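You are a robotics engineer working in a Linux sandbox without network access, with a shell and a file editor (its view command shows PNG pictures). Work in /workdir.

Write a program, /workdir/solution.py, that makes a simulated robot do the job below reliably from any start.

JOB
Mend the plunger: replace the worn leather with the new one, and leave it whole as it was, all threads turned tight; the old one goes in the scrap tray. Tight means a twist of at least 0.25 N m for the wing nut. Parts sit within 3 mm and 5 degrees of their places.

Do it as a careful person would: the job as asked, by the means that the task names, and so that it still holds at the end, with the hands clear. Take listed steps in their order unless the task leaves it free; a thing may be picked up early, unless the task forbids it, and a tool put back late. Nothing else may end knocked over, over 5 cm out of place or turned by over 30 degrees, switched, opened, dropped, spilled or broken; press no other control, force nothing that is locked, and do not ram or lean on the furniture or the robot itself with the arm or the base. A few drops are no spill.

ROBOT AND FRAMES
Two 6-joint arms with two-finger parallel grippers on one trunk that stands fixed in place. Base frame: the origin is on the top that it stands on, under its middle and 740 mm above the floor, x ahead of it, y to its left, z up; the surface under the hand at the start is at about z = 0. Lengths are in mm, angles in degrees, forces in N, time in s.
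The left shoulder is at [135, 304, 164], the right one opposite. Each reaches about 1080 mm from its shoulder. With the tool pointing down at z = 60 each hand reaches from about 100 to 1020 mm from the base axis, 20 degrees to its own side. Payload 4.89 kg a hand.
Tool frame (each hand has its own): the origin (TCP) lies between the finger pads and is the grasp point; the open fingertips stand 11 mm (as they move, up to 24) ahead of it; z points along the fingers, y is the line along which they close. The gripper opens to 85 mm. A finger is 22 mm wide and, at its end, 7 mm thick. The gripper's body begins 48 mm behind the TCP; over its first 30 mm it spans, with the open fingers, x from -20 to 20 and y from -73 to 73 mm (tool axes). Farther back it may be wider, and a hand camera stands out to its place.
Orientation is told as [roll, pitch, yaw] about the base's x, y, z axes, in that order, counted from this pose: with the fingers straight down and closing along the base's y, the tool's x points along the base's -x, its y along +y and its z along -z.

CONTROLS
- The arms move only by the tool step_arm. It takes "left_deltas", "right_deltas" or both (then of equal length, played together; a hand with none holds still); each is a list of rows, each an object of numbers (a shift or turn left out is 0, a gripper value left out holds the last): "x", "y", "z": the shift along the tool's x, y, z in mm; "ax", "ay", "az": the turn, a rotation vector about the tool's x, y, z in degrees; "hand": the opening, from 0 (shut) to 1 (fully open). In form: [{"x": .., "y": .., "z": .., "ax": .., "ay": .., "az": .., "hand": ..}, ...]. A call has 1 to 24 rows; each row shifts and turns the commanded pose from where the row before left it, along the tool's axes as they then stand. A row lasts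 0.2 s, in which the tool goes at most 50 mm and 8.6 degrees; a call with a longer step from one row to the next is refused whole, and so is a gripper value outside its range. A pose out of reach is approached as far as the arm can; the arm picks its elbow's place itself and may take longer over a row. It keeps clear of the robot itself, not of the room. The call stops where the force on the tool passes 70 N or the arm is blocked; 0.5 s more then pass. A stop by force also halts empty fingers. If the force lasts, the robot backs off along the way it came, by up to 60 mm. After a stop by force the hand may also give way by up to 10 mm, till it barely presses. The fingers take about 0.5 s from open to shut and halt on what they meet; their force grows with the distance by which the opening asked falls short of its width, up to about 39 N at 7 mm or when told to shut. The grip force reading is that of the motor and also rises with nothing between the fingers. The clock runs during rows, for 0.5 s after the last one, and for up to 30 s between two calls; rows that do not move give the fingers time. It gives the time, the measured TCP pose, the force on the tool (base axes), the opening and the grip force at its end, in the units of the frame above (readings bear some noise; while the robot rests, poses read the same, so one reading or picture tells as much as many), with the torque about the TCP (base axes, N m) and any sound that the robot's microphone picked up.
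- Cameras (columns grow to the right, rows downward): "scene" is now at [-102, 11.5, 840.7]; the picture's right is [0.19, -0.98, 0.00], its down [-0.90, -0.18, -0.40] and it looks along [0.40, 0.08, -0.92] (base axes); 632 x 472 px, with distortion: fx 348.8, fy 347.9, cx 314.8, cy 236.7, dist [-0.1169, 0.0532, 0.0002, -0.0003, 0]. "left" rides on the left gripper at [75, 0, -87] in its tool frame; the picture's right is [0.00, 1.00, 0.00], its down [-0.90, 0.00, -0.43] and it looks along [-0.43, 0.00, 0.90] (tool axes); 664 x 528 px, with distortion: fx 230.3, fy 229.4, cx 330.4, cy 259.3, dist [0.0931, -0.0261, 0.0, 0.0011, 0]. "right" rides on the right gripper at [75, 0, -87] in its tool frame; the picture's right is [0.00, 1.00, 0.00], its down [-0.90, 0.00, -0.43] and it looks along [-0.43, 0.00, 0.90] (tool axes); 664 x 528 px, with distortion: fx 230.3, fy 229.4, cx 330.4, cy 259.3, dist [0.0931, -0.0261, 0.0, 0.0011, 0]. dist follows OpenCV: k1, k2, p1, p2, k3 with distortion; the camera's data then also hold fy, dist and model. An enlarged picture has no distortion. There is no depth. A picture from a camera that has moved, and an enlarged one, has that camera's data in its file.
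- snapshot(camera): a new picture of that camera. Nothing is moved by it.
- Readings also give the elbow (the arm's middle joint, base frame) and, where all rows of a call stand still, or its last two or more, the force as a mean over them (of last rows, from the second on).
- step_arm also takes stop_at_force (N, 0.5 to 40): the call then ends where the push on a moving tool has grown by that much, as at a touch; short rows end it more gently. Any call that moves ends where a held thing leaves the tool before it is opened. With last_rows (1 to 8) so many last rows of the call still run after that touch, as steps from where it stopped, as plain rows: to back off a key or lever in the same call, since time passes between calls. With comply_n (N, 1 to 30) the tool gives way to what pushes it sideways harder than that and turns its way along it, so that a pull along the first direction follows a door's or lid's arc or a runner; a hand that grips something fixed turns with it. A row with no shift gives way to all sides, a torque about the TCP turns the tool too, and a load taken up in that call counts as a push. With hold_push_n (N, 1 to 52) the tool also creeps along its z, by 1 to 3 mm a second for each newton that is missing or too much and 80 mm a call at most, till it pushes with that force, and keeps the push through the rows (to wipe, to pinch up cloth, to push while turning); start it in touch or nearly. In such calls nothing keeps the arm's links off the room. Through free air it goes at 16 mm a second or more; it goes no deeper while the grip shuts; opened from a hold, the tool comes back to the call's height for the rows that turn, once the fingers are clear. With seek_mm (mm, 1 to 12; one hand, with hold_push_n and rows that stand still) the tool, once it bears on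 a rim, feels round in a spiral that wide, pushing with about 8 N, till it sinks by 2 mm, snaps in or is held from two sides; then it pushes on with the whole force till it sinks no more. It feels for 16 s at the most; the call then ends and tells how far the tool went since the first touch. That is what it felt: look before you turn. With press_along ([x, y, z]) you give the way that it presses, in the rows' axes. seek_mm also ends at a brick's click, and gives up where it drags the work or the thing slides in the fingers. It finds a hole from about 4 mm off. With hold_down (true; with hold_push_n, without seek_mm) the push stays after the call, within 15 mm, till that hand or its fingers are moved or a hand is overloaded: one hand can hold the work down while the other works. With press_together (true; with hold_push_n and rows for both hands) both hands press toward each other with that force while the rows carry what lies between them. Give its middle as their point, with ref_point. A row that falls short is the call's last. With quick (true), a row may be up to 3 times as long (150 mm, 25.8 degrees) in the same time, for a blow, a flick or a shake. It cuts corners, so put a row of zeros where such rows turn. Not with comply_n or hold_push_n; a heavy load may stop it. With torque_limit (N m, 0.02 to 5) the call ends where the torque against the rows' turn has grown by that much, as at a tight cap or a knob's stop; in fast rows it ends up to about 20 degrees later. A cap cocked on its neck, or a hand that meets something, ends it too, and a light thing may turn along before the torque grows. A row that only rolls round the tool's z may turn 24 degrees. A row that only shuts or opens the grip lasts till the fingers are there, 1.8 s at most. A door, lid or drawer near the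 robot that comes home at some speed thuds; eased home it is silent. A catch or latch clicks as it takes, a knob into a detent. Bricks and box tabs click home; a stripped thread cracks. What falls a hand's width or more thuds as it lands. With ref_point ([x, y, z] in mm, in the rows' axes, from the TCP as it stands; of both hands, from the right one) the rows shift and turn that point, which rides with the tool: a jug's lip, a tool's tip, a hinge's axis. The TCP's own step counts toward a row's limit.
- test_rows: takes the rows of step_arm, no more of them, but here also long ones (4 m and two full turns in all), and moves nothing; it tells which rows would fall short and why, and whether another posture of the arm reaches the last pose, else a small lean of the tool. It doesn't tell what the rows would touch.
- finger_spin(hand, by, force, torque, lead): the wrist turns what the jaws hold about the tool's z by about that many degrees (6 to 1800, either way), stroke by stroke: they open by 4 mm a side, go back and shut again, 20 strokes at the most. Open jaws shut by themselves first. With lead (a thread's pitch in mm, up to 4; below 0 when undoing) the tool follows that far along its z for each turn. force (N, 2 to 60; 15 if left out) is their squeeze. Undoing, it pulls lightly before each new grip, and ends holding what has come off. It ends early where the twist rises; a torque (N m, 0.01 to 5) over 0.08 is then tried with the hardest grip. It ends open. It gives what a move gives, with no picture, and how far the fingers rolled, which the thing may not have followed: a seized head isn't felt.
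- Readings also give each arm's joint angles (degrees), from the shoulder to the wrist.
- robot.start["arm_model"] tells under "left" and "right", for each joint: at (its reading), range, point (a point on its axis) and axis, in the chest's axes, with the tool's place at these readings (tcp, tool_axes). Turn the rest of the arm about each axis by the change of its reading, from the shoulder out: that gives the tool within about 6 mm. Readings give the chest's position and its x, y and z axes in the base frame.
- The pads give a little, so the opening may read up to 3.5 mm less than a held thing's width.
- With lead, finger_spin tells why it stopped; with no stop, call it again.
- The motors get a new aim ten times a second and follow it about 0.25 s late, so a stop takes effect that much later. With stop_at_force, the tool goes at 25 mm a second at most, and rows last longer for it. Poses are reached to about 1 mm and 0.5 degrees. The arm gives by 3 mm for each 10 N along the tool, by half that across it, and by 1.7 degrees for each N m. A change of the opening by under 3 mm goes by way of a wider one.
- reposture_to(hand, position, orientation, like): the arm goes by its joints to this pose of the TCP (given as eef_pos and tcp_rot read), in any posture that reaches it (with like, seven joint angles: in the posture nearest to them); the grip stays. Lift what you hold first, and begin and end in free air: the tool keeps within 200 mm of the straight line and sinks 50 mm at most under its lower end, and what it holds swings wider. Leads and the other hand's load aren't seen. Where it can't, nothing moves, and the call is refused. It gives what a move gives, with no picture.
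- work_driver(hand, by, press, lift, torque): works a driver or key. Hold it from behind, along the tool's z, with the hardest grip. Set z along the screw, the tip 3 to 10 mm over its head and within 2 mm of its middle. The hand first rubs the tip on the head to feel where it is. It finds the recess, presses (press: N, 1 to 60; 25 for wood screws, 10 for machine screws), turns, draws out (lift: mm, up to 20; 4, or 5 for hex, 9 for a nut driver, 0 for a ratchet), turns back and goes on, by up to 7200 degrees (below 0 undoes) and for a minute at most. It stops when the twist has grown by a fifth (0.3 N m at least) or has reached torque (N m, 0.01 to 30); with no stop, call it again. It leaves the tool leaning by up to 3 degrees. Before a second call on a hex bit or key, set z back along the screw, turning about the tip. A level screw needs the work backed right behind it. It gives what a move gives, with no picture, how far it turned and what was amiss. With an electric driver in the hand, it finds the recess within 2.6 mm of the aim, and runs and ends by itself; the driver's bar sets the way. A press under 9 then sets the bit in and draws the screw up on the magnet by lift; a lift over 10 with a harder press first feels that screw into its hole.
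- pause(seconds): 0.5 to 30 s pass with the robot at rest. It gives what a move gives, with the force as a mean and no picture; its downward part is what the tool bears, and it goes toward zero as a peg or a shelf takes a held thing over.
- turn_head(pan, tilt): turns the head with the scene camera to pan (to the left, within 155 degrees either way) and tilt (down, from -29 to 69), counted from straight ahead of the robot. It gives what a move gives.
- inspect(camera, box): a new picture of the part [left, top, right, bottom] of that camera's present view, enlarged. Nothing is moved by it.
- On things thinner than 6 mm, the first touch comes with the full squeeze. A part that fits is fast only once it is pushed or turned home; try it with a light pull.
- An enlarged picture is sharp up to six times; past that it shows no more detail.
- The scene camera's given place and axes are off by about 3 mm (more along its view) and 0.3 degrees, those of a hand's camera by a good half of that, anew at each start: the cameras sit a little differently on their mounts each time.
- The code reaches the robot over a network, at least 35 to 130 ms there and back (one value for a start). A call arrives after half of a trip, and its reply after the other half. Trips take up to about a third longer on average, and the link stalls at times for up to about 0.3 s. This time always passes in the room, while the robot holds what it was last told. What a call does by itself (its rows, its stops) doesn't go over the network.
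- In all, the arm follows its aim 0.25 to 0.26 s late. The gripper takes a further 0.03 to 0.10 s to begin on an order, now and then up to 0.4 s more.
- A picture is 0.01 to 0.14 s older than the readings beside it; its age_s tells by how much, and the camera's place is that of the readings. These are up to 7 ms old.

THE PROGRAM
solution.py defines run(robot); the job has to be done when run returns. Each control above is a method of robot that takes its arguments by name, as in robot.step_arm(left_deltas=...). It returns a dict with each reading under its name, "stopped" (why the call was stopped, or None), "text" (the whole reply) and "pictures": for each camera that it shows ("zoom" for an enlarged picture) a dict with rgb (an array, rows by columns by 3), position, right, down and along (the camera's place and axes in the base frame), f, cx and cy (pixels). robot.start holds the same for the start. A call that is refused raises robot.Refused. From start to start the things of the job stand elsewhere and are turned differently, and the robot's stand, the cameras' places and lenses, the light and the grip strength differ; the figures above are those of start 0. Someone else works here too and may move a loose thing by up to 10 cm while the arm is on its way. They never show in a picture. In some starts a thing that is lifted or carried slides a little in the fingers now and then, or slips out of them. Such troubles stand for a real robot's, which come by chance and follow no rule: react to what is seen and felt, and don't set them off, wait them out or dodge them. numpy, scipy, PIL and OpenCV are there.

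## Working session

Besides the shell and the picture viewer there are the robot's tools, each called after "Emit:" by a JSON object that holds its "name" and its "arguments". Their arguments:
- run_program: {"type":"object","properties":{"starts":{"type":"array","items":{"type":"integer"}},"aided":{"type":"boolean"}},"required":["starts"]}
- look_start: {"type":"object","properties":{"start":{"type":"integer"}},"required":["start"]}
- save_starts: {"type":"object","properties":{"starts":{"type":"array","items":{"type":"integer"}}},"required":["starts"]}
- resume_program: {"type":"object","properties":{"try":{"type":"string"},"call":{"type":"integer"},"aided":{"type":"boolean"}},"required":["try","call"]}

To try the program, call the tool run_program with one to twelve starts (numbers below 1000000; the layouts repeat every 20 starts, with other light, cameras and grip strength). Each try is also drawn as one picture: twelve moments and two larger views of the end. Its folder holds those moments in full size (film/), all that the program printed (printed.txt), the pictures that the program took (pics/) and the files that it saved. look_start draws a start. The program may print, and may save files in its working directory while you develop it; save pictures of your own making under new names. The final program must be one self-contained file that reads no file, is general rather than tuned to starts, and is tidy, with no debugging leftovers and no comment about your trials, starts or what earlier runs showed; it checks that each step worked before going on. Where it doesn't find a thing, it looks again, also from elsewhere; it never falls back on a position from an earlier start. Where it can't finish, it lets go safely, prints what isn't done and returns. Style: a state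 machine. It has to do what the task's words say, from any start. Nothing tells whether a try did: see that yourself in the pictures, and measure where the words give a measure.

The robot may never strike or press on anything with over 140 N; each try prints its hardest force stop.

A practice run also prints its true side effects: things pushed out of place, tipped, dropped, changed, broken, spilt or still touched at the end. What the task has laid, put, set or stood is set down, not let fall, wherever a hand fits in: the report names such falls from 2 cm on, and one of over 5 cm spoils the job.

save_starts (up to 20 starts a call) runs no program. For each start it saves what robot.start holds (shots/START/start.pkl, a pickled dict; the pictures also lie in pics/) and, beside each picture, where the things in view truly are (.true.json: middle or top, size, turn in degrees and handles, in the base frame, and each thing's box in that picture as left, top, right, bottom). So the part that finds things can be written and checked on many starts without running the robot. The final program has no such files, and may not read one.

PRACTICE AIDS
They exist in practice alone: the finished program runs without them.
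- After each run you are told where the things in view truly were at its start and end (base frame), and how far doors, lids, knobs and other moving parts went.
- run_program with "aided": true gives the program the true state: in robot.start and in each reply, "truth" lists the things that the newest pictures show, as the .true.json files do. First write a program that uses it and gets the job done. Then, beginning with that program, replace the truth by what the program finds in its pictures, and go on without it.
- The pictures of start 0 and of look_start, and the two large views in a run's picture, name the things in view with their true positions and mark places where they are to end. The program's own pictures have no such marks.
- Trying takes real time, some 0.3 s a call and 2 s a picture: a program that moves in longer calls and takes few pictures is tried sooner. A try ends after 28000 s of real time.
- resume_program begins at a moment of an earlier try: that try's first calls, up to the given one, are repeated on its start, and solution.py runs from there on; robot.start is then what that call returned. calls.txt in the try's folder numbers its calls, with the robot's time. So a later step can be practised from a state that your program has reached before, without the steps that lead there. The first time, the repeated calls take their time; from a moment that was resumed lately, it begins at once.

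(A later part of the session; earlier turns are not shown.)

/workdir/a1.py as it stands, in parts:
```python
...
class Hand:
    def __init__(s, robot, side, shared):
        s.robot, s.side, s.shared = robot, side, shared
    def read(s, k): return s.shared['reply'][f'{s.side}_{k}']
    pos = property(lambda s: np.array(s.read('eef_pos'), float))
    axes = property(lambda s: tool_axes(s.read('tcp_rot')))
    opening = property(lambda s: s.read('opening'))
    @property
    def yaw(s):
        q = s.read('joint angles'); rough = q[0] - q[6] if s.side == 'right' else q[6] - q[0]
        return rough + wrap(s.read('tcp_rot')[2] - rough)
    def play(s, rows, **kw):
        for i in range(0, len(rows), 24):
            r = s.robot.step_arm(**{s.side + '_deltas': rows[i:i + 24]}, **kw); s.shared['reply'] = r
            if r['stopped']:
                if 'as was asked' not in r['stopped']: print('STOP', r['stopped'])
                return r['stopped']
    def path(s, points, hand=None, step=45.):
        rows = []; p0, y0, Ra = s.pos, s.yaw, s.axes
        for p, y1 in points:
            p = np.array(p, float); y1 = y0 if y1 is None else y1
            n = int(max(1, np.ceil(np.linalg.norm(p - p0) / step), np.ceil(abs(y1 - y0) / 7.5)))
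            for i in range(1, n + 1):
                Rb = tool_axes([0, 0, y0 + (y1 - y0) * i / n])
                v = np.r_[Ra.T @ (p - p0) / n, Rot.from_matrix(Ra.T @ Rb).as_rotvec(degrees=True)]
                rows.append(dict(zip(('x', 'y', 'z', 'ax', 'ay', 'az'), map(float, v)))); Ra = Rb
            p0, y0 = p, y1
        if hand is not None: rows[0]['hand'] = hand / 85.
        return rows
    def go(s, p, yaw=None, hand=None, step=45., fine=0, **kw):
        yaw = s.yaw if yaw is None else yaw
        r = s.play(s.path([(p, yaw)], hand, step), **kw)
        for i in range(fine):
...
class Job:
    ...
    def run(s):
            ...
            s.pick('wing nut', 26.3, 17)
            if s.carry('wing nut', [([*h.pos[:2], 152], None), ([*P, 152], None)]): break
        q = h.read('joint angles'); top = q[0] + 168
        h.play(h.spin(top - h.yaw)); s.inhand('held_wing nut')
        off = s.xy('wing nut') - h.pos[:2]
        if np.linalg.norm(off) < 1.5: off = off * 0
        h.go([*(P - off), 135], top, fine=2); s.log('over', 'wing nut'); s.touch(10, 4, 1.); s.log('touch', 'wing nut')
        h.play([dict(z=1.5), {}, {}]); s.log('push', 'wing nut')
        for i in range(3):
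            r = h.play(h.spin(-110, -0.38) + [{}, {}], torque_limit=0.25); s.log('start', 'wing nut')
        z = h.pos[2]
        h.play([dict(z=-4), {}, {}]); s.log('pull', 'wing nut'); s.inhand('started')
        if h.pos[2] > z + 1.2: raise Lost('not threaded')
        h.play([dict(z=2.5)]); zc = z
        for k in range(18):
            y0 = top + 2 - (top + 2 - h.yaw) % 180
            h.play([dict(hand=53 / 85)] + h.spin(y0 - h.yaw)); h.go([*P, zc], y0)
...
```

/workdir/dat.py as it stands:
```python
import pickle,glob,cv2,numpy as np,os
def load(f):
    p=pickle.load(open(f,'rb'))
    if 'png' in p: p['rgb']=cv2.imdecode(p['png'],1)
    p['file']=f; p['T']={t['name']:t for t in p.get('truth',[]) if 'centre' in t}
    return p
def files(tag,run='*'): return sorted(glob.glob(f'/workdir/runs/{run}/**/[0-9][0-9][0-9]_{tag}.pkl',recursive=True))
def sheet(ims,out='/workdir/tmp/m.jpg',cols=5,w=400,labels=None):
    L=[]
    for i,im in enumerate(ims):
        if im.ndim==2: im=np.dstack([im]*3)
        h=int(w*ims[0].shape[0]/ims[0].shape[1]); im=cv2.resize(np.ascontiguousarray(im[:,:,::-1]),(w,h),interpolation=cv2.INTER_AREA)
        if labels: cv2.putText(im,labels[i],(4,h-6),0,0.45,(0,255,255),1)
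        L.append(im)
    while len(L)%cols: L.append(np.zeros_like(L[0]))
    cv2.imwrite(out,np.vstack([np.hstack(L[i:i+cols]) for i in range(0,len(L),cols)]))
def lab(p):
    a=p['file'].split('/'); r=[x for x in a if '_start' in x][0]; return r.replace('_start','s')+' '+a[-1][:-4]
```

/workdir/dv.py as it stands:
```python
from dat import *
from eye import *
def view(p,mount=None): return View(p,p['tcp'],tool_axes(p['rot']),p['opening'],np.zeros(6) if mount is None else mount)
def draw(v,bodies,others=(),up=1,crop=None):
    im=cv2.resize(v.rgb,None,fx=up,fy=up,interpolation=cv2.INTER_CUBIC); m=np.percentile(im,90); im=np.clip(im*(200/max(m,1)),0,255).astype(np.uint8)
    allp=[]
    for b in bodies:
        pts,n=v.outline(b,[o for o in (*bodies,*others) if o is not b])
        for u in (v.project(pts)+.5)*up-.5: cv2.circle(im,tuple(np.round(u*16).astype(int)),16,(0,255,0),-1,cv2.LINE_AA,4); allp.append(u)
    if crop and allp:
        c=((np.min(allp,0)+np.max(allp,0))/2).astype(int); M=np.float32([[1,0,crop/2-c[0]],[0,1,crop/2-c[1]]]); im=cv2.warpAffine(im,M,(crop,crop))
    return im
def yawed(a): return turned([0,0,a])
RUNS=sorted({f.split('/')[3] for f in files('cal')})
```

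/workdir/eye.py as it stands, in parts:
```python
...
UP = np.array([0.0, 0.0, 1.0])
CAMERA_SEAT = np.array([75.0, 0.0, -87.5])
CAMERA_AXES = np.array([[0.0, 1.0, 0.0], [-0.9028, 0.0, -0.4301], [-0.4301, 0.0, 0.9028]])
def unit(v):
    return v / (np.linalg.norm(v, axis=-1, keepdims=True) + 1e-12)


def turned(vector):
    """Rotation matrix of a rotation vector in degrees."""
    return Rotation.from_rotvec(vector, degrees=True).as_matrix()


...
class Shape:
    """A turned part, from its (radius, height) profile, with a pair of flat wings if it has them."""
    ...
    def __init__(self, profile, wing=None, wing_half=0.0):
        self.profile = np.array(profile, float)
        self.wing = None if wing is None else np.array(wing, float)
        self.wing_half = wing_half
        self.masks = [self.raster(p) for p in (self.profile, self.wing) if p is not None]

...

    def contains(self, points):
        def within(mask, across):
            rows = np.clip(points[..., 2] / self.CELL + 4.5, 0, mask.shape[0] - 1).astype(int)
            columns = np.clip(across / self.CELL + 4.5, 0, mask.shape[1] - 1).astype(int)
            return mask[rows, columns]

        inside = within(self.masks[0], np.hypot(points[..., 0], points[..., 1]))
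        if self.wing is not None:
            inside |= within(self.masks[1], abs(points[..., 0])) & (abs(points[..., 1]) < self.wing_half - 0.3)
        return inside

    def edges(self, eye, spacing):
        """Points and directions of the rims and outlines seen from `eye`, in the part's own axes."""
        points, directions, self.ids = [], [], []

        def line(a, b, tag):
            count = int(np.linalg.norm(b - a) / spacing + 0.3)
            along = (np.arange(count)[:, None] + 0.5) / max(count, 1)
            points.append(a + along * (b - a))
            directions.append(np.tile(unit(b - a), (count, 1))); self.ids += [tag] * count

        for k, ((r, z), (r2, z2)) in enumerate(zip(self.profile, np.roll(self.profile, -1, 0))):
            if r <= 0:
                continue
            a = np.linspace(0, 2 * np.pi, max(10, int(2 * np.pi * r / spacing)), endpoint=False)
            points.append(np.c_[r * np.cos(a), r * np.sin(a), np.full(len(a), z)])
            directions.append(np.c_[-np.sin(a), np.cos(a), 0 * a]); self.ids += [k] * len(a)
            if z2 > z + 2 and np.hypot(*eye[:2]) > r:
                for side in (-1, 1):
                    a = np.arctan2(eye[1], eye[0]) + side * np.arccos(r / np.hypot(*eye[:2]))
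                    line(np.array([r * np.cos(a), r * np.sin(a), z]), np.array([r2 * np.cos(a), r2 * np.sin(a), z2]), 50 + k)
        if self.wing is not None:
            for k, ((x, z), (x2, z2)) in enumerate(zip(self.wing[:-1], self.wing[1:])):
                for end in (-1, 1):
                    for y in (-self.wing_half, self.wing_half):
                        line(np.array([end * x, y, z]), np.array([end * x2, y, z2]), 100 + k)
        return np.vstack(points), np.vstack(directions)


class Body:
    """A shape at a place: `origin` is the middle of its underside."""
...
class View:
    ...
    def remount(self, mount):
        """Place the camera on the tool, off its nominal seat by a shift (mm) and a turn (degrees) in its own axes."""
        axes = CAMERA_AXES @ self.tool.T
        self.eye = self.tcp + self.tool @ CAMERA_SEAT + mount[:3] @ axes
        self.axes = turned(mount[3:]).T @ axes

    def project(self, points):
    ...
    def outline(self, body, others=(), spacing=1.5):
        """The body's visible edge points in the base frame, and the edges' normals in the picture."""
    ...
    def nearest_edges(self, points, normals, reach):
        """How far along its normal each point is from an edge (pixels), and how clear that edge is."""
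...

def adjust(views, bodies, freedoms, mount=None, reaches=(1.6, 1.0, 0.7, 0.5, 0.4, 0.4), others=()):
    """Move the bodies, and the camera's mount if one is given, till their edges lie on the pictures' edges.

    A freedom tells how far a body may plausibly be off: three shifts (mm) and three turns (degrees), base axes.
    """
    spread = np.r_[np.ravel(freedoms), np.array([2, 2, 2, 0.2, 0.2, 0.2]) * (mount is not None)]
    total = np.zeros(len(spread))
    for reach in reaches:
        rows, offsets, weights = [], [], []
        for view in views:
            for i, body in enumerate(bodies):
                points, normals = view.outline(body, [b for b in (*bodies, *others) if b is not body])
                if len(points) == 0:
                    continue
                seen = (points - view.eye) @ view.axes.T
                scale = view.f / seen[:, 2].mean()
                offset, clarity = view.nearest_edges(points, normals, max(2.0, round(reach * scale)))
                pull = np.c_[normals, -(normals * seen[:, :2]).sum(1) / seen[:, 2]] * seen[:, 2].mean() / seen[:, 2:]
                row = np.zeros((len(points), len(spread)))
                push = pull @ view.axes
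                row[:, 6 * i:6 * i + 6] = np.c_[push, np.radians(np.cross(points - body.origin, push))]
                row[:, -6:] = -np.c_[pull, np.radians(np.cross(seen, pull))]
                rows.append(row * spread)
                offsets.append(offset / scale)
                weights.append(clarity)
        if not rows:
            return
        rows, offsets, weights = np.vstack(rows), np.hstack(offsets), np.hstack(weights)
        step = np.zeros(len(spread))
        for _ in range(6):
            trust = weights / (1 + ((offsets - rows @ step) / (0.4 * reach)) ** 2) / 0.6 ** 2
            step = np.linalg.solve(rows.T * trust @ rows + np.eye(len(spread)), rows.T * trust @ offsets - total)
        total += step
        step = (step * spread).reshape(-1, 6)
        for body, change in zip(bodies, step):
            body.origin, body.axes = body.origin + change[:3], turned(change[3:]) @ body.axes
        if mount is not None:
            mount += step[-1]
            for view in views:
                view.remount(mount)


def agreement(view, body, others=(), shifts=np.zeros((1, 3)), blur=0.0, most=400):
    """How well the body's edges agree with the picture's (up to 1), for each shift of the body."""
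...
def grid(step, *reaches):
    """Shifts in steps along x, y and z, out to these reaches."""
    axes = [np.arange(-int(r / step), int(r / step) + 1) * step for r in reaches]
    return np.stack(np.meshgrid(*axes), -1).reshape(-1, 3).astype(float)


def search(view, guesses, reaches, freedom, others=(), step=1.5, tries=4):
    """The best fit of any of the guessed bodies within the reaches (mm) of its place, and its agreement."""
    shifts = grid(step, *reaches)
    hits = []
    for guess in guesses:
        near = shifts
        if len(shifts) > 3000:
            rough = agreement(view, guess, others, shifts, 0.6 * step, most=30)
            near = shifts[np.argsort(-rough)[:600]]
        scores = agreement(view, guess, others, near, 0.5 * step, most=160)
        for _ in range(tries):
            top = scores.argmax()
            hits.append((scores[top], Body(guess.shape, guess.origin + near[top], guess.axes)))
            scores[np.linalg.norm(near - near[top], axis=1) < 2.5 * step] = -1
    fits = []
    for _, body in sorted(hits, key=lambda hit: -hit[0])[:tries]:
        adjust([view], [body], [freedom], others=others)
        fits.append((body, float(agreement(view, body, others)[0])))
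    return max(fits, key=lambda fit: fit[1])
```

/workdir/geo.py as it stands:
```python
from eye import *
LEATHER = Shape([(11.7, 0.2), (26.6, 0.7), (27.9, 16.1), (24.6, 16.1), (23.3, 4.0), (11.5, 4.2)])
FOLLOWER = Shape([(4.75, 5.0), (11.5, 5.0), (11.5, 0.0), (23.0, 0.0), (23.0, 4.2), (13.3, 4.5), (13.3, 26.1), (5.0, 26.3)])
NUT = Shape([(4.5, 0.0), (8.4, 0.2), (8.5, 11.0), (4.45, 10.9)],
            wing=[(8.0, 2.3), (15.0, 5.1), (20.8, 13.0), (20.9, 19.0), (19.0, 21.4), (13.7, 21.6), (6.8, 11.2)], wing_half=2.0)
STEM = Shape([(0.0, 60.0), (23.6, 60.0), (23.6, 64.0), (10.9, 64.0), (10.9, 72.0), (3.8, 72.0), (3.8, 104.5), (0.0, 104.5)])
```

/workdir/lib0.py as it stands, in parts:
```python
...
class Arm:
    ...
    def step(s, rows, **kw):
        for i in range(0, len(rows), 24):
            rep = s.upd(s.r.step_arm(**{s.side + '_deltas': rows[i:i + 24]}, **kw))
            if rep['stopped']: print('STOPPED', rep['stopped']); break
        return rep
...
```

```bash
cd /workdir; python - <<'E'
s=open('eye.py').read()
s=s.replace("others=()):\n    \"\"\"Move the bodies","others=(), frame=np.eye(3)):\n    \"\"\"Move the bodies")
s=s.replace("three turns (degrees), base axes.","three turns (degrees), in `frame`.")
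s=s.replace("np.c_[push, np.radians(np.cross(points - body.origin, push))]","np.c_[push @ frame, np.radians(np.cross(points - body.middle, push)) @ frame]")
s=s.replace("            body.origin, body.axes = body.origin + change[:3], turned(change[3:]) @ body.axes\n","            middle, body.axes = body.middle + frame @ change[:3], turned(frame @ change[3:]) @ body.axes\n            body.origin += middle - body.middle\n")
s=s.replace("""    def contains(self, points):
        return self.shape.contains((points""","""    @property
    def middle(self):
        return self.origin + self.axes[:, 2] * self.shape.height / 2

    @property
    def yaw(self):
        return np.degrees(np.arctan2(self.axes[1, 0], self.axes[0, 0]))

    @property
    def tilt(self):
        return np.degrees(np.arccos(np.clip(self.axes[2, 2], -1, 1)))

    def spun(self, angle):
        \"\"\"A copy turned about its own axis.\"\"\"
        return Body(self.shape, self.origin, self.axes @ turned(angle * UP))

    def contains(self, points):
        return self.shape.contains((points""")
s=s.replace("        self.masks = [","        self.height = np.vstack([profile, wing or profile])[:, 1].max()\n        self.masks = [")
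i=s.index("def search(")
s=s[:i]+'''def search(view, guesses, reaches, freedom, others=(), frame=np.eye(3), step=1.5, tries=4):
    """The best fit of any of the guessed bodies within the reaches (mm) of its place, and its agreement."""
    shifts = grid(step, *reaches) @ frame.T
    hits = []
    for guess in guesses:
        near = shifts
        if len(shifts) > 3000:
            rough = agreement(view, guess, others, shifts, 0.6 * step, most=30)
            near = shifts[np.argsort(-rough)[:600]]
        scores = agreement(view, guess, others, near, 0.5 * step, most=160)
        for _ in range(tries):
            top = scores.argmax()
            hits.append((scores[top], Body(guess.shape, guess.origin + near[top], guess.axes)))
            scores[np.linalg.norm(near - near[top], axis=1) < 2.5 * step] = -1
    fits = []
    for _, body in sorted(hits, key=lambda hit: -hit[0])[:tries]:
        adjust([view], [body], [freedom], others=others, frame=frame)
        fits.append((body, float(agreement(view, body, others)[0])))
    body, score = max(fits, key=lambda fit: fit[1])
    if body.shape.wing is not None and body.tilt < 45:
        body = max((body.spun(angle) for angle in range(-24, 25, 3)), key=lambda b: agreement(view, b, others, blur=0.4)[0])
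        adjust([view], [body], [freedom], reaches=(0.7, 0.5, 0.4), others=others, frame=frame)
        fits.append((body, float(agreement(view, body, others)[0])))
    return max(fits, key=lambda fit: fit[1])
'''
open('eye.py','w').write(s)
E
cat > t8.py <<'E'
from dv import *
from geo import *
import time,sys
M=pickle.load(open('tmp/mounts.pkl','rb')); SH={'new leather':(LEATHER,22,8),'follower':(FOLLOWER,37.8,13.25),'wing nut':(NUT,26.4,10.75),'worn leather':(LEATHER,22,8)}
np.set_printoptions(linewidth=250,suppress=True)
for name,(sh,g,hh) in SH.items():
  for tag in ('grip_','held_'):
    out=[];t0=time.time()
    for run in RUNS:
        for f in files(tag+name,run)[-1:]:
            p=load(f); t=p['T'][name]; v=view(p,M[run]); F=yawed(p['rot'][2])
            G=[Body(sh,p['tcp']-UP*g,F).spun(a) for a in (range(-24,25,8) if sh is NUT else [0])]
            b,q=search(v,G,(6,0,8),[3,.3,3,1,3,8*(sh is NUT)],frame=F)
            rel=(b.origin-p['tcp'])@F+UP*g; tr=(np.array(t['centre'])-p['tcp'])@F+UP*(g-hh)
            out.append([*rel,*(rel-tr)[[0,2]],*np.degrees((b.axes[:,2]@F)[:2]),q])
    out=np.array(out); print(name,tag,'%.1fs'%((time.time()-t0)/len(out)),'rows: x y z | ex ez | tiltx tilty q');print(np.round(out.T,1)[[0,2,3,4,5,6]]); print(np.round(out[:,-1],2))
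E
python t8.py
```

```text
new leather grip_ 0.5s rows: x y z | ex ez | tiltx tilty q
[[-0.2 -1.3  0.6 -0.2  0.8  0.7  1.   1.1  0.  -0.3]
 [ 0.1 -0.9  0.  -0.8 -1.3  0.3  0.2 -1.2 -0.4 -0.8]
 [-0.4 -0.6 -0.3 -0.4 -0.3 -0.   0.   0.  -0.7  0.5]
 [-0.1  0.1 -0.1 -0.4 -0.1 -0.1 -0.2 -0.1  0.1 -0.3]
 [-0.1 -0.1 -0.  -0.2 -0.3 -0.2 -0.1 -0.2 -0.1 -0.3]
 [ 0.   0.2  0.1 -0.1 -0.   0.1 -0.1 -0.1 -0.2 -0. ]]
[0.82 0.76 0.83 0.86 0.82 0.84 0.87 0.86 0.86 0.84]
new leather held_ 0.5s rows: x y z | ex ez | tiltx tilty q
[[-0.2 -1.3  1.  -0.3  0.8  0.7  1.2  1.1 -0.2 -0.3]
 [ 0.  -0.8  0.1 -0.9 -1.4  0.3  0.2 -1.5 -0.4 -0.9]
 [-0.3 -0.7  0.5 -0.2  0.2  0.   0.1 -0.3 -0.4 -0.8]
 [-0.6  0.2  0.2 -0.3 -0.2 -0.3 -0.8  0.4 -0.3 -0.4]
 [-0.1 -0.  -0.8  0.1 -0.3 -0.3 -0.5  0.3  0.4 -0. ]
 [-0.3  0.1  0.2 -0.  -0.1  0.6 -0.2  0.3 -0.   0.2]]
[0.72 0.74 0.78 0.75 0.7  0.76 0.8  0.8  0.77 0.76]
follower grip_ 0.4s rows: x y z | ex ez | tiltx tilty q
[[ 0.5 -0.3  2.1  1.2 -0.2 -0.1  1.7  0.5  0.5  1. ]
 [-0.9 -0.8 -4.  -0.8 -1.6 -0.5 -1.  -0.9 -0.4 -0.7]
 [ 1.2  0.2  2.3  1.   0.8  0.5  1.6  0.8  0.2  0.7]
 [-1.1 -0.3 -2.8 -1.  -0.5 -0.1 -1.7 -0.7 -0.9 -0.3]
 [-1.  -1.2  0.6 -1.3 -0.8 -1.4 -0.8 -1.2 -1.  -1.3]
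 [ 0.   0.   0.1 -0.1  0.3 -0.2  0.1 -0.1  0.2  0.1]]
[0.75 0.77 0.59 0.77 0.72 0.79 0.77 0.83 0.76 0.8 ]
follower held_ 0.4s rows: x y z | ex ez | tiltx tilty q
[[ 0.9 -0.8  1.1  0.2  2.7  0.9  0.4  2.3  0.8]
 [-1.6 -1.2 -1.2 -2.3 -5.  -0.6 -6.2 -3.5 -1.7]
 [ 1.5  0.2  1.   0.6  3.6 -0.   0.7  2.4  0.5]
 [-1.5 -1.2 -1.7 -1.  -4.9 -2.  -1.6 -3.7 -1.8]
 [-1.1  2.4 -0.8 -0.9  1.1  2.6  2.5  1.5  2.4]
 [-0.3 -0.2 -0.1  0.  -0.   0.2 -0.3  0.1 -0.1]]
[0.73 0.73 0.71 0.75 0.72 0.73 0.75 0.68 0.77]
wing nut grip_ 0.5s rows: x y z | ex ez | tiltx tilty q
[[ 1.7  0.5  0.   4.7  0.  -0.5  2.2  2.8 -0.4  1.2]
 [-2.6 -0.  -1.1 -6.1  0.7 -0.8 -2.  -3.   0.6 -2.4]
 [ 1.5 -0.2  0.5  3.8 -0.3  0.5  1.2  2.2 -0.2  1.7]
 [-2.6 -0.4 -1.  -6.1 -0.2 -0.6 -1.6 -3.3  0.3 -2.5]
 [ 2.6 -0.2  2.2  2.7 -0.1  0.   0.4  0.1  0.5 -0.6]
 [ 0.1 -0.8 -0.  -0.7  0.6  0.4 -0.1 -0.2 -0.1 -0.2]]
[0.66 0.67 0.56 0.67 0.65 0.65 0.69 0.62 0.58 0.62]
wing nut held_ 0.5s rows: x y z | ex ez | tiltx tilty q
[[ 0.6 -1.8  0.5  1.1  0.9  0.6  0.6  1.   0.6 -0.1]
 [-1.3  4.3 -1.3 -1.6 -0.2 -2.6  0.7 -0.1 -0.7 -1.2]
 [ 0.6 -1.9  1.2  0.8  1.1  1.1 -0.8 -0.1  0.2  0.1]
 [-0.9  4.1 -1.2 -1.7 -1.8 -2.5  0.4 -0.2 -1.1 -1.2]
 [ 1.6  2.6 -0.4  2.3  0.6  2.1  1.7 -0.3  0.3  3.4]
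 [-0.2 -0.5  0.2 -0.   0.1  0.4 -0.1  0.1  0.3 -0.2]]
[0.68 0.64 0.59 0.64 0.56 0.7  0.6  0.64 0.56 0.56]
worn leather grip_ 0.5s rows: x y z | ex ez | tiltx tilty q
[[ 0.  -0.7 -1.4  0.6 -0.4  0.2 -0.1 -1.7  0.3 -0.2]
 [ 0.7  0.9  1.1 -0.   0.   0.9  0.8  1.1  0.9 -0.6]
 [-0.1 -0.3 -0.3  0.   0.1 -0.1  0.  -0.3  0.1 -0.1]
 [-0.2  0.1 -0.4 -0.5 -0.2 -0.2 -0.3 -0.  -0.3 -0.2]
 [-0.2 -0.2  0.  -0.1 -0.1 -0.1 -0.1 -0.1 -0.1 -0.2]
 [ 0.1  0.3  0.   0.2  0.1 -0.3 -0.2  0.1 -0.   0. ]]
[0.66 0.64 0.57 0.61 0.6  0.66 0.66 0.66 0.68 0.69]
worn leather held_ 0.5s rows: x y z | ex ez | tiltx tilty q
[[ 0.  -0.5 -1.4  0.7 -0.3  0.1 -0.1 -1.7  0.3 -0.2]
 [ 2.7  0.8  1.1  0.5 -0.   0.9  0.8  1.3  2.  -0.7]
 [ 0.2  0.2 -0.4 -0.4  0.2  0.   0.   0.  -0.1 -0.1]
 [-0.1 -0.3 -0.3 -1.   0.3 -0.2 -0.6  0.3 -0.7 -1. ]
 [-0.3 -0.7  0.1 -0.4 -0.3  0.1 -0.1 -0.  -0.1 -0.3]
 [ 0.1  0.1 -0.2  0.1  0.5 -0.   0.   0.8 -0.1  0.1]]
[0.74 0.7  0.55 0.74 0.74 0.77 0.78 0.79 0.74 0.79]
```

```bash
cd /workdir; cat > t9.py <<'E'
from dv import *
from geo import *
M=pickle.load(open('tmp/mounts.pkl','rb')); ims=[]
for name,sh,runs in (('follower',FOLLOWER,['011_start5','011_start4']),('wing nut',NUT,['011_start5','011_start4'])):
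    for run in runs:
        p=load(files('grip_'+name,run)[-1]); t=p['T'][name]; v=view(p,M[run]); b=Body(sh,[*t['centre'][:2],0],yawed(t['yaw'])); adjust([v],[b],[[2,2,0,0,0,5*(sh is NUT)]])
        ims.append(draw(v,[b],up=2,crop=800))
p=load(files('grip_wing nut','010_start6')[0]); t=p['T']['wing nut']; v=view(p,M['010_start6']); b=Body(NUT,np.array(t['centre'])-UP*10.75,yawed(t['yaw'])); adjust([v],[b],[[2,2,0,0,0,5]]); ims.append(draw(v,[b],up=2,crop=800))
p=load(files('cal','011_start4')[2]); t=p['T']['wing nut']; v=view(p,M['011_start4']); b=Body(NUT,[*t['centre'][:2],94.5],yawed(t['yaw'])); adjust([v],[b],[[2,2,0,0,0,5]]); ims.append(draw(v,[b],up=3,crop=800))
sheet(ims,cols=3,w=660)
E
python t9.py
```

```text
(no output)
```

View /workdir/tmp/m.jpg

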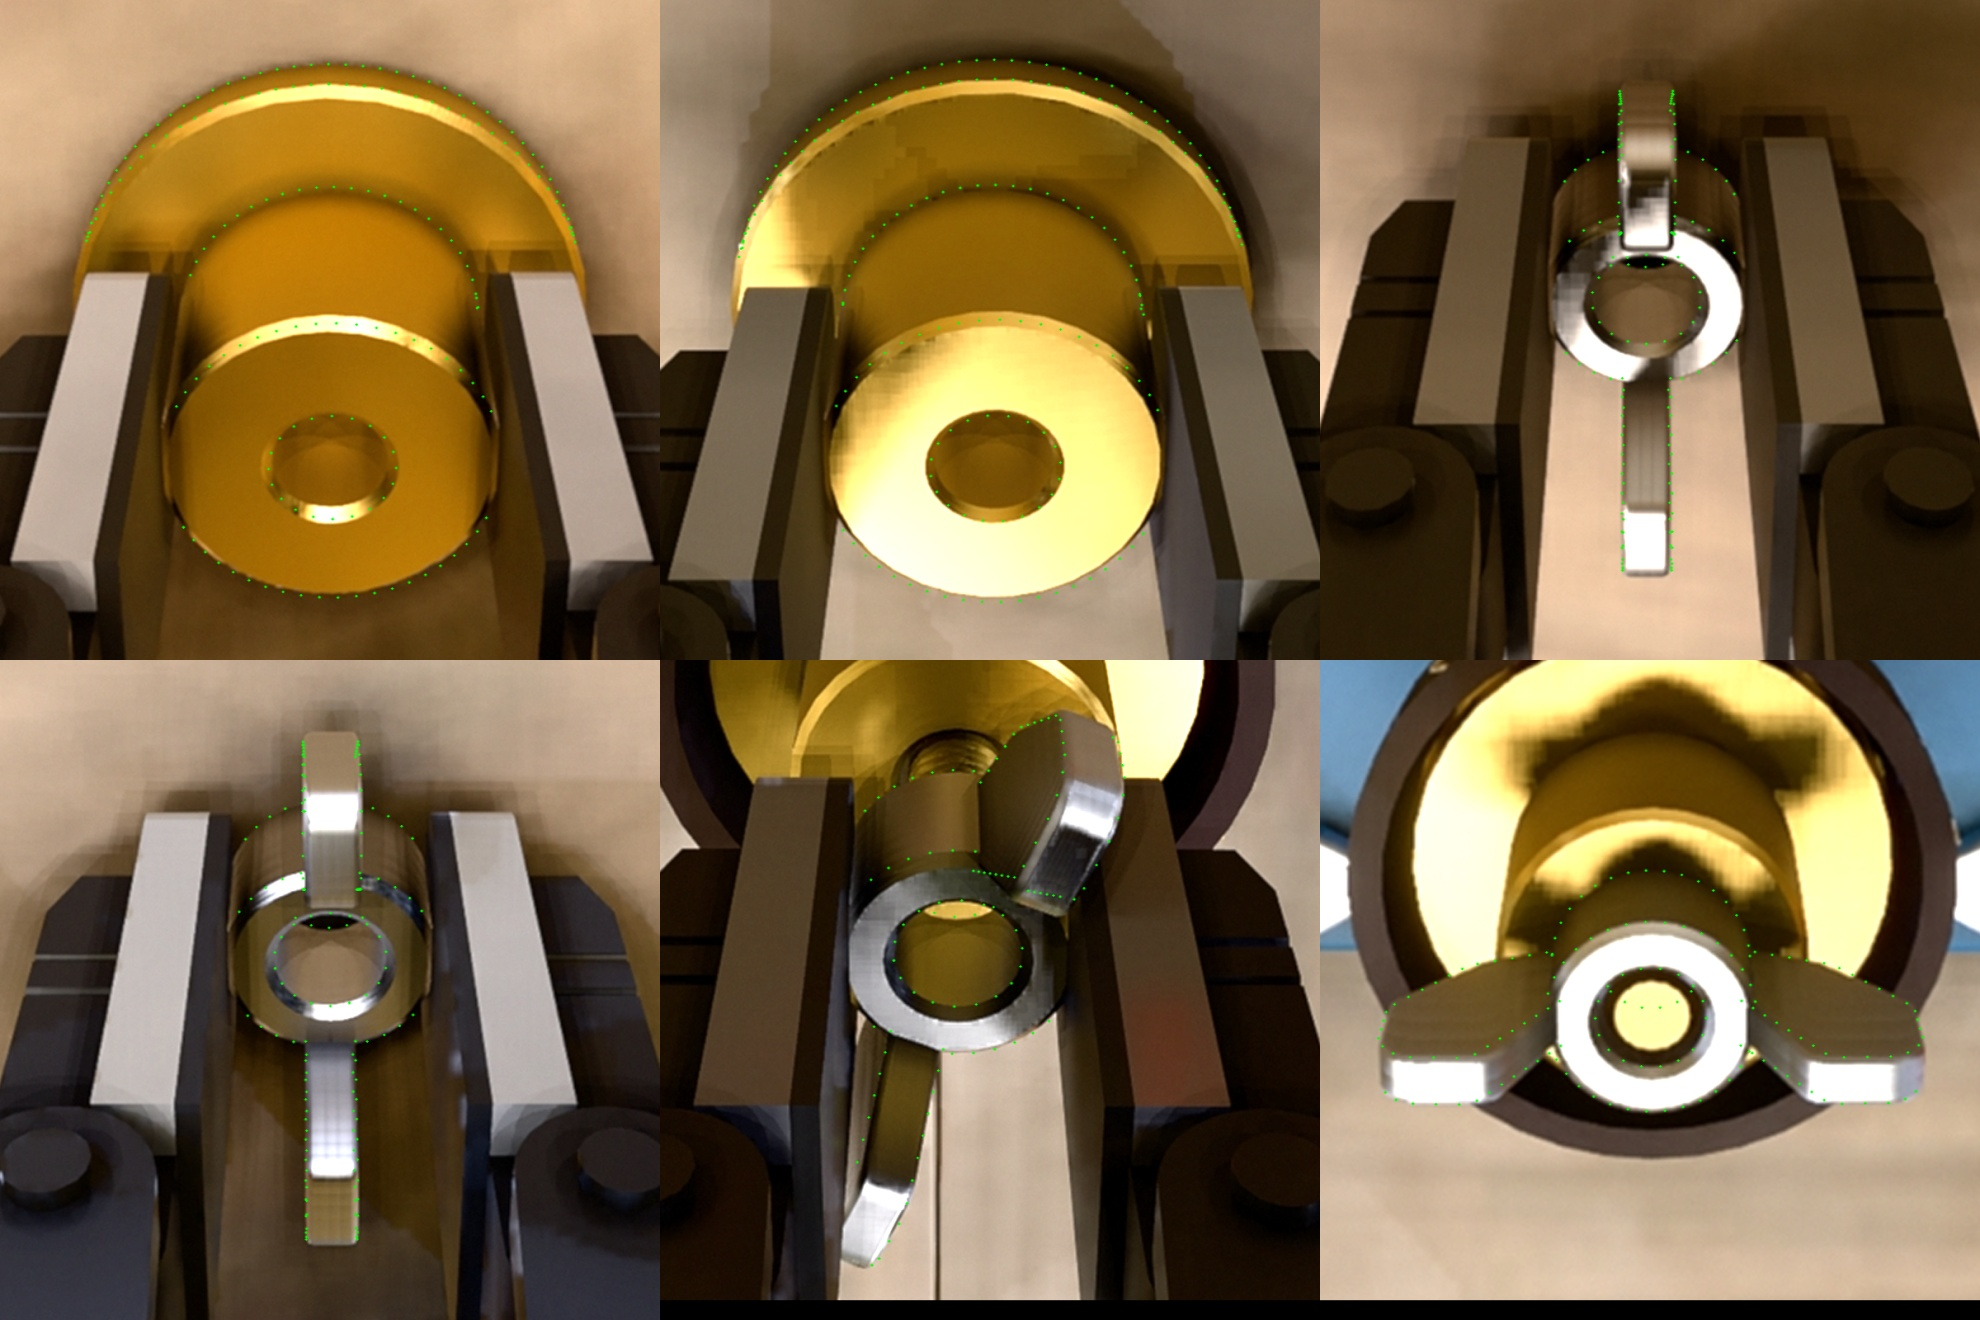

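```bash
cd /workdir; python - <<'E'
s=open('eye.py').read()
i=s.index("        if self.wing is not None:\n            for k, ((x, z)"); j=s.index("        return np.vstack(points), np.vstack(directions)")
s=s[:i]+'''        for end in (-1, 1) if self.wing is not None else ():
            corners = self.wing[:, [0, 0, 1]] * [end, 0, 1]
            half = np.array([0.0, self.wing_half, 0.0])
            facing = np.cross(np.diff(corners, axis=0), eye - corners[:-1])[:, 1] > 0
            for k, (a, b) in enumerate(zip(corners, corners[1:])):
                line(a - half, b - half, 100 + k)
                line(a + half, b + half, 100 + k)
                if k and facing[k] != facing[k - 1]:
                    line(a - 0.7 * half, a + 0.7 * half, 200 + k, 5)
'''+s[j:]
s=s.replace("""        def line(a, b, tag):
            count = int(np.linalg.norm(b - a) / spacing + 0.3)""","""        def line(a, b, tag, count=None):
            count = count or int(np.linalg.norm(b - a) / spacing + 0.3)""")
open('eye.py','w').write(s)
E
cat > t3.py <<'E'
from dv import *
import collections,time
np.set_printoptions(linewidth=250,suppress=True)
M=pickle.load(open('tmp/mounts.pkl','rb'))
L=np.array([(11.7, 0.2), (26.6, 0.7), (27.9, 16.1), (24.6, 16.1), (23.3, 4.0), (11.5, 4.2)])
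F=np.array([(4.4,5),(11.5,5),(11.5,0),(23,0),(23,4),(22.2,4.8),(13.5,4.8),(13.5,25.5),(12.5,26.5),(5.3,26.5),(4.4,25.7)])
N=np.array([(4.1,0),(8.4,0.2),(8.5,10.2),(7.7,11),(4.9,11),(4.1,10.2)])
W=np.array([(8,2.3),(15,5.1),(20.8,13),(21,19),(19,21.4),(13.7,21.6),(6,11)]); H=2.0
from geo import STEM
cache={}
def V(f,m):
    if f not in cache: p=load(f); v=view(p); v.colour=None; cache[f]=(v,p['T'],p['tcp'],p['rot'])
    v,T,a,b=cache[f]; v.remount(m); return v,T
for it in range(4):
    LE,FO,NU=Shape(L),Shape(F),Shape(N,W.tolist(),H); acc=collections.defaultdict(list); names={id(LE):'L',id(FO):'F',id(NU):'N'}
    def gather(vs,B,others=(),wt=1):
        for v in vs:
            for b in B:
                pts,n=v.outline(b,[o for o in (*B,*others) if o is not b],spacing=1.0); ids=v.ids
                if not len(pts): continue
                seen=(pts-v.eye)@v.axes.T; sc=v.f/seen[:,2]
                off,cl=v.nearest_edges(pts,n,max(2,round(.5*sc.mean())))
                pull=np.c_[n,-(n*seen[:,:2]).sum(1)/seen[:,2]]@v.axes@b.axes; loc=(pts-b.origin)@b.axes; rad=unit(loc*[1,1,0])
                for i in range(len(pts)):
                    k=ids[i]; row=np.zeros(41)
                    if k<100: k%=50; row[2*k:2*k+2]=pull[i]@rad[i],pull[i,2]
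                    else:
                        d=np.array([pull[i,0]*np.sign(loc[i,0]),pull[i,2]])
                        if k>=200: row[24+2*(k-200):][:2]=d
                        else:
                            k-=100; t=np.linalg.norm([abs(loc[i,0]),loc[i,2]]-W[k])/np.linalg.norm(W[k+1]-W[k]); row[24+2*k:][:4]=np.r_[d*(1-t),d*t]; row[38]=pull[i,1]*np.sign(loc[i,1])
                    row[39:]=off[i]/sc[i],cl[i]*wt; acc[names[id(b.shape)]].append(row)
    for run in RUNS:
        m=M[run]; m[:]=0; vs=[V(f,m)[0] for f in files('cal',run)+files('near_nut_on',run)]; P=np.array(V(files('cal',run)[0],m)[1]['wing nut']['centre'][:2])
        B=[Body(LE,[*P,64]),Body(FO,[*P,68]),Body(NU,[*P,94.5],yawed(-90))]; S=Body(STEM,[*P,0])
        adjust(vs,B,[[2,2,0,0,0,0],[2,2,0,0,0,0],[2,2,0,0,0,5]],m,reaches=(2.5,2,1.6,1,.7,.5,.4,.4),others=[S]); gather(vs,B,[S],.3)
        if it==3: print(run,np.round(m,2),*[np.round(b.origin[:2]-P,2) for b in B])
        for name,sh in (('new leather',LE),('follower',FO),('wing nut',NU)):
            for f in files('near_'+name,run)[-1:]+files('grip_'+name,run)[-1:]+files('put_'+name,run)[-1:]:
                v,T=V(f,m); t=T[name]
                if t['foot_top_z'][0]>3: continue
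                b=Body(sh,[*t['centre'][:2],0],yawed(t['yaw'])); adjust([v],[b],[[2,2,0,0,0,5*(sh is NU)]]); gather([v],[b])
    for k,P_ in (('L',L),('F',F),('N',N)):
        a=np.array(acc[k]); A,y,w=a[:,:39],a[:,39],a[:,40]; x=np.zeros(39)
        for _ in range(8):
            ww=w/(1+((y-A@x)/.2)**2); x=np.linalg.solve(A.T*ww@A+np.eye(39)*8,A.T*ww@y)
        P_+=x[:2*len(P_)].reshape(-1,2)
        if k=='N': W+=x[24:38].reshape(-1,2); H+=x[38]
        print(it,k,'mad %.3f'%np.median(abs(y-A@x)),'step %.2f'%abs(x).max())
for a in (L,F,N,W): print([tuple(r) for r in np.round(a,2).tolist()])
print(H,np.mean(list(M.values()),0)); pickle.dump(M,open('tmp/mounts.pkl','wb'))
E
python t3.py
```

```text
0 L mad 0.068 step 0.74
0 F mad 0.106 step 0.92
0 N mad 0.144 step 0.34
1 L mad 0.070 step 0.62
1 F mad 0.092 step 0.55
1 N mad 0.125 step 0.16
2 L mad 0.068 step 0.49
2 F mad 0.089 step 0.32
2 N mad 0.120 step 0.12
010_start0 [-0.47  0.55 -1.46 -0.32  0.14  0.07] [0.03 0.12] [0.03 0.09] [0.07 0.01]
010_start6 [ 0.08 -0.18  1.44 -0.2  -0.37  0.09] [-0.03 -0.02] [-0.06 -0.04] [-0.05 -0.13]
011_start1 [-0.61 -0.51  3.63 -0.24 -0.04 -0.02] [-0.01 -0.06] [-0.03 -0.07] [ 0.  -0.1]
011_start2 [ 0.17 -1.87 -0.7  -0.33 -0.01  0.01] [-0.08 -0.01] [-0.1  -0.04] [-0.09 -0.07]
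011_start3 [ 0.13 -0.47 -1.44 -0.29  0.09  0.05] [0.11 0.  ] [ 0.07 -0.03] [ 0.09 -0.1 ]
011_start4 [-1.03 -1.2   0.86 -0.14  0.    0.01] [-0.02  0.07] [-0.02  0.06] [-0.02  0.06]
011_start5 [-1.1  -1.61 -1.98 -0.03  0.09  0.04] [0.14 0.14] [0.21 0.31] [0.23 0.23]
011_start7 [-1.35 -2.3  -0.61 -0.32  0.11  0.01] [-0.    0.02] [-0.02 -0.03] [ 0.01 -0.09]
011_start8 [ 0.07  0.46  0.9  -0.16  0.06  0.03] [0.06 0.02] [ 0.02 -0.01] [ 0.06 -0.02]
011_start9 [ 0.56  0.82 -0.9  -0.32  0.08  0.03] [ 0.05 -0.03] [ 0.06 -0.06] [ 0.06 -0.1 ]
3 L mad 0.067 step 0.16
3 F mad 0.090 step 0.14
3 N mad 0.118 step 0.16
[(11.7, 0.73), (27.29, 2.71), (27.95, 16.04), (24.69, 16.06), (23.18, 4.24), (11.52, 4.16)]
[(4.36, 4.98), (11.5, 5.0), (11.5, 0.0), (23.11, 0.51), (23.04, 4.39), (22.41, 5.98), (13.41, 6.14), (13.47, 25.23), (12.69, 26.26), (5.35, 26.27), (4.65, 25.21)]
[(4.4, 0.01), (8.38, -0.13), (8.54, 10.42), (7.75, 11.52), (5.07, 11.68), (4.37, 10.43)]
[(8.09, 2.09), (14.79, 5.12), (20.92, 12.62), (20.85, 19.46), (19.11, 21.3), (13.4, 21.52), (6.0, 11.0)]
2.0214111980525296 [-0.35701365 -0.63268913 -0.02591454 -0.23435083  0.01476794  0.03294033]
```

```bash
cd /workdir; python - <<'E'
s=open('eye.py').read()
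s=s.replace('''off its nominal seat by a shift (mm) and a turn (degrees) in its own axes."""
        axes = CAMERA_AXES @ self.tool.T
        self.eye = self.tcp + self.tool @ CAMERA_SEAT + mount[:3] @ axes
        self.axes = turned(mount[3:]).T @ axes
''','''off its nominal seat by `mount` (mm, in its own axes)."""
        self.axes = CAMERA_AXES @ self.tool.T
        self.eye = self.tcp + self.tool @ CAMERA_SEAT + mount @ self.axes
''')
s=s.replace("np.array([2, 2, 2, 0.2, 0.2, 0.2]) * (mount is not None)]","np.full(3, 0.0 if mount is None else 2.0)]")
s=s.replace("row[:, -6:] = -np.c_[pull, np.radians(np.cross(seen, pull))]","row[:, -3:] = -pull")
s=s.replace("""        step = (step * spread).reshape(-1, 6)
        for body, change in zip(bodies, step):""","""        step *= spread
        for body, change in zip(bodies, step[:-3].reshape(-1, 6)):""")
s=s.replace("mount += step[-1]","mount += step[-3:]")
open('eye.py','w').write(s)
s=open('dv.py').read().replace('np.zeros(6)','np.zeros(3)'); open('dv.py','w').write(s)
s=open('t3.py').read()
s=s.replace("M=pickle.load(open('tmp/mounts.pkl','rb'))","M={r:np.zeros(3) for r in RUNS}")
s=s.replace("(11.7, 0.2), (26.6, 0.7), (27.9, 16.1), (24.6, 16.1), (23.3, 4.0), (11.5, 4.2)","(11.6, 0.3), (25,0), (27.3, 2.7), (27.95, 16.05), (24.7, 16.05), (23.2, 4.2), (11.5, 4.15)")
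s=s.replace("(23,0),(23,4),(22.2,4.8),(13.5,4.8),(13.5,25.5),(12.5,26.5),(5.3,26.5),(4.4,25.7)","(23,0.3),(23,4.6),(22.3,5.8),(13.4,6),(13.5,25.3),(12.6,26.3),(5.35,26.3),(4.6,25.3)")
s=s.replace("range(4)","range(3)").replace("it==3","it==2")
open('t3.py','w').write(s)
E
python t3.py | tail -18
```

```text
010_start0 [-0.01  1.66 -1.92] [0.05 0.08] [0.04 0.06] [ 0.13 -0.11]
010_start6 [-1.12  0.5   1.  ] [-0.02 -0.05] [-0.03 -0.05] [-0.05 -0.11]
011_start1 [-0.74  0.32  3.15] [-0.02 -0.08] [-0.04 -0.08] [-0.   -0.11]
011_start2 [ 0.13 -0.75 -1.17] [-0.08 -0.05] [-0.1  -0.06] [-0.1  -0.09]
011_start3 [ 0.44  0.55 -1.94] [ 0.12 -0.03] [ 0.08 -0.04] [ 0.13 -0.13]
011_start4 [-1.03 -0.7   0.41] [-0.01  0.06] [-0.02  0.06] [-0.   -0.02]
011_start5 [-0.85 -1.46 -2.41] [0.18 0.18] [0.24 0.29] [0.24 0.26]
011_start7 [-1.01 -1.18 -1.1 ] [-0.   -0.05] [-0.02 -0.05] [ 0.06 -0.12]
011_start8 [0.25 1.01 0.46] [0.07 0.  ] [ 0.05 -0.02] [ 0.09 -0.07]
011_start9 [ 0.83  1.9  -1.31] [ 0.05 -0.07] [ 0.06 -0.07] [ 0.11 -0.17]
2 L mad 0.067 step 0.03
2 F mad 0.091 step 0.07
2 N mad 0.140 step 0.13
[(11.74, 0.63), (25.0, 0.0), (27.44, 2.89), (28.0, 16.09), (24.74, 16.11), (23.28, 4.1), (11.56, 4.11)]
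[(4.4, 5.0), (11.5, 5.0), (11.5, 0.0), (23.16, 0.55), (23.07, 4.44), (22.45, 6.06), (13.46, 6.35), (13.47, 25.5), (12.69, 26.53), (5.35, 26.55), (4.66, 25.45)]
[(4.32, -0.05), (8.39, 0.45), (8.54, 10.27), (7.76, 11.43), (5.07, 11.65), (4.38, 10.38)]
[(8.05, 2.19), (14.75, 5.23), (20.88, 12.78), (20.9, 19.34), (19.1, 21.47), (13.46, 21.65), (5.97, 11.02)]
2.0208778338313302 [-0.31065724  0.18437671 -0.48348671]
```

```bash
cd /workdir; cat > geo.py <<'E'
from eye import *

LEATHER = Shape([(11.7, 0.3), (25.0, 0.0), (27.4, 2.9), (28.0, 16.1), (24.7, 16.1), (23.3, 4.1), (11.55, 4.1)])
FOLLOWER = Shape([(4.5, 5.0), (11.5, 5.0), (11.5, 0.0), (23.1, 0.4), (23.1, 4.5), (22.4, 6.0), (13.5, 6.2),
                  (13.5, 25.5), (12.7, 26.5), (5.35, 26.5), (4.6, 25.5)])
NUT = Shape([(4.3, 0.0), (8.4, 0.3), (8.5, 10.3), (7.75, 11.4), (5.05, 11.6), (4.35, 10.4)], wing_half=2.0,
            wing=[(8.0, 2.2), (14.8, 5.2), (20.9, 12.8), (20.9, 19.3), (19.1, 21.5), (13.5, 21.6), (6.0, 11.0)])
STEM = Shape([(0.0, 60.0), (23.6, 60.0), (23.6, 64.0), (10.9, 64.0), (10.9, 72.0), (3.8, 72.0), (3.8, 104.5), (0.0, 104.5)])
E
sed -i "s/^for name,(sh,g,hh) in SH.items():/for name,(sh,g,hh) in list(SH.items())[1:3]:/" t8.py; python t8.py
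```

```text
follower grip_ 0.6s rows: x y z | ex ez | tiltx tilty q
[[-0.1 -0.7 -0.3  0.4 -0.6 -0.5  0.5  0.  -0.2  0.6]
 [ 0.2 -0.2 -0.4  0.7 -0.7  0.   1.3  0.1  0.7 -0.1]
 [ 0.7 -0.2 -0.1  0.2  0.4  0.1  0.5  0.3 -0.5  0.3]
 [ 0.1  0.4  0.8  0.5  0.3  0.4  0.6  0.3  0.2  0.2]
 [ 0.2  0.1 -0.1 -0.   0.4 -0.  -0.1  0.1  0.2  0. ]
 [ 0.2  0.  -0.1 -0.1  0.2 -0.1 -0.2  0.1  0.   0. ]]
[0.87 0.91 0.64 0.88 0.8  0.89 0.86 0.89 0.86 0.9 ]
follower held_ 0.5s rows: x y z | ex ez | tiltx tilty q
[[ 0.  -0.7  0.4 -0.5 -0.5  0.9  0.3 -0.4  0.8]
 [ 0.2 -0.2  0.2 -1.  -0.5  0.7 -4.7  0.4 -0.4]
 [ 0.6  0.3  0.3 -0.1  0.4 -0.   0.6 -0.3  0.5]
 [ 0.3 -0.3 -0.2  0.2 -0.3 -0.8 -0.   0.2 -0.5]
 [ 0.1  0.2  0.5  0.5  0.4  0.1 -0.   0.7  0. ]
 [ 0.4 -0.  -0.1  0.1 -0.1  0.  -0.1  0.2  0.1]]
[0.88 0.9  0.84 0.87 0.9  0.84 0.82 0.88 0.91]
wing nut grip_ 0.8s rows: x y z | ex ez | tiltx tilty q
[[ 1.2 -0.7 -0.4  0.2 -0.6 -0.4  0.8  1.   0.3 -0.8]
 [-0.7  2.4  0.8  0.8  2.4 -0.2  0.6  0.4 -0.   1.1]
 [ 1.  -1.5  0.1 -0.7 -1.   0.6 -0.2  0.4  0.5 -0.2]
 [-0.7  2.1  0.9  0.7  1.5  0.1  1.   0.2 -0.3  0.9]
 [-0.3  0.  -0.4  0.1 -1.4 -0.3  0.2  0.7  0.8  0.3]
 [ 0.1 -1.   0.  -0.2  0.5  0.2 -0.1 -0.1  0.  -0.3]]
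[0.75 0.75 0.7  0.69 0.6  0.75 0.7  0.65 0.62 0.66]
wing nut held_ 0.7s rows: x y z | ex ez | tiltx tilty q
[[ 0.3 -0.1 -0.3 -0.1  0.8 -0.3  1.2  0.1 -0.3 -0.6]
 [ 0.3  1.7  0.7  1.4  1.1 -0.3  0.9  1.8  1.2  0.6]
 [ 0.3 -0.2  0.4 -0.3  1.   0.2 -0.1 -0.9 -0.7 -0.3]
 [ 0.7  1.6  0.9  1.4 -0.5 -0.2  0.5  1.8  0.7  0.6]
 [ 0.2 -1.1 -0.5 -0.9 -0.6 -0.4 -0.1  1.2  0.3  0.3]
 [ 0.1 -1.1  0.   0.2  0.1  0.2  0.2 -0.   0.2 -0.1]]
[0.71 0.76 0.63 0.71 0.62 0.69 0.67 0.64 0.61 0.66]
```

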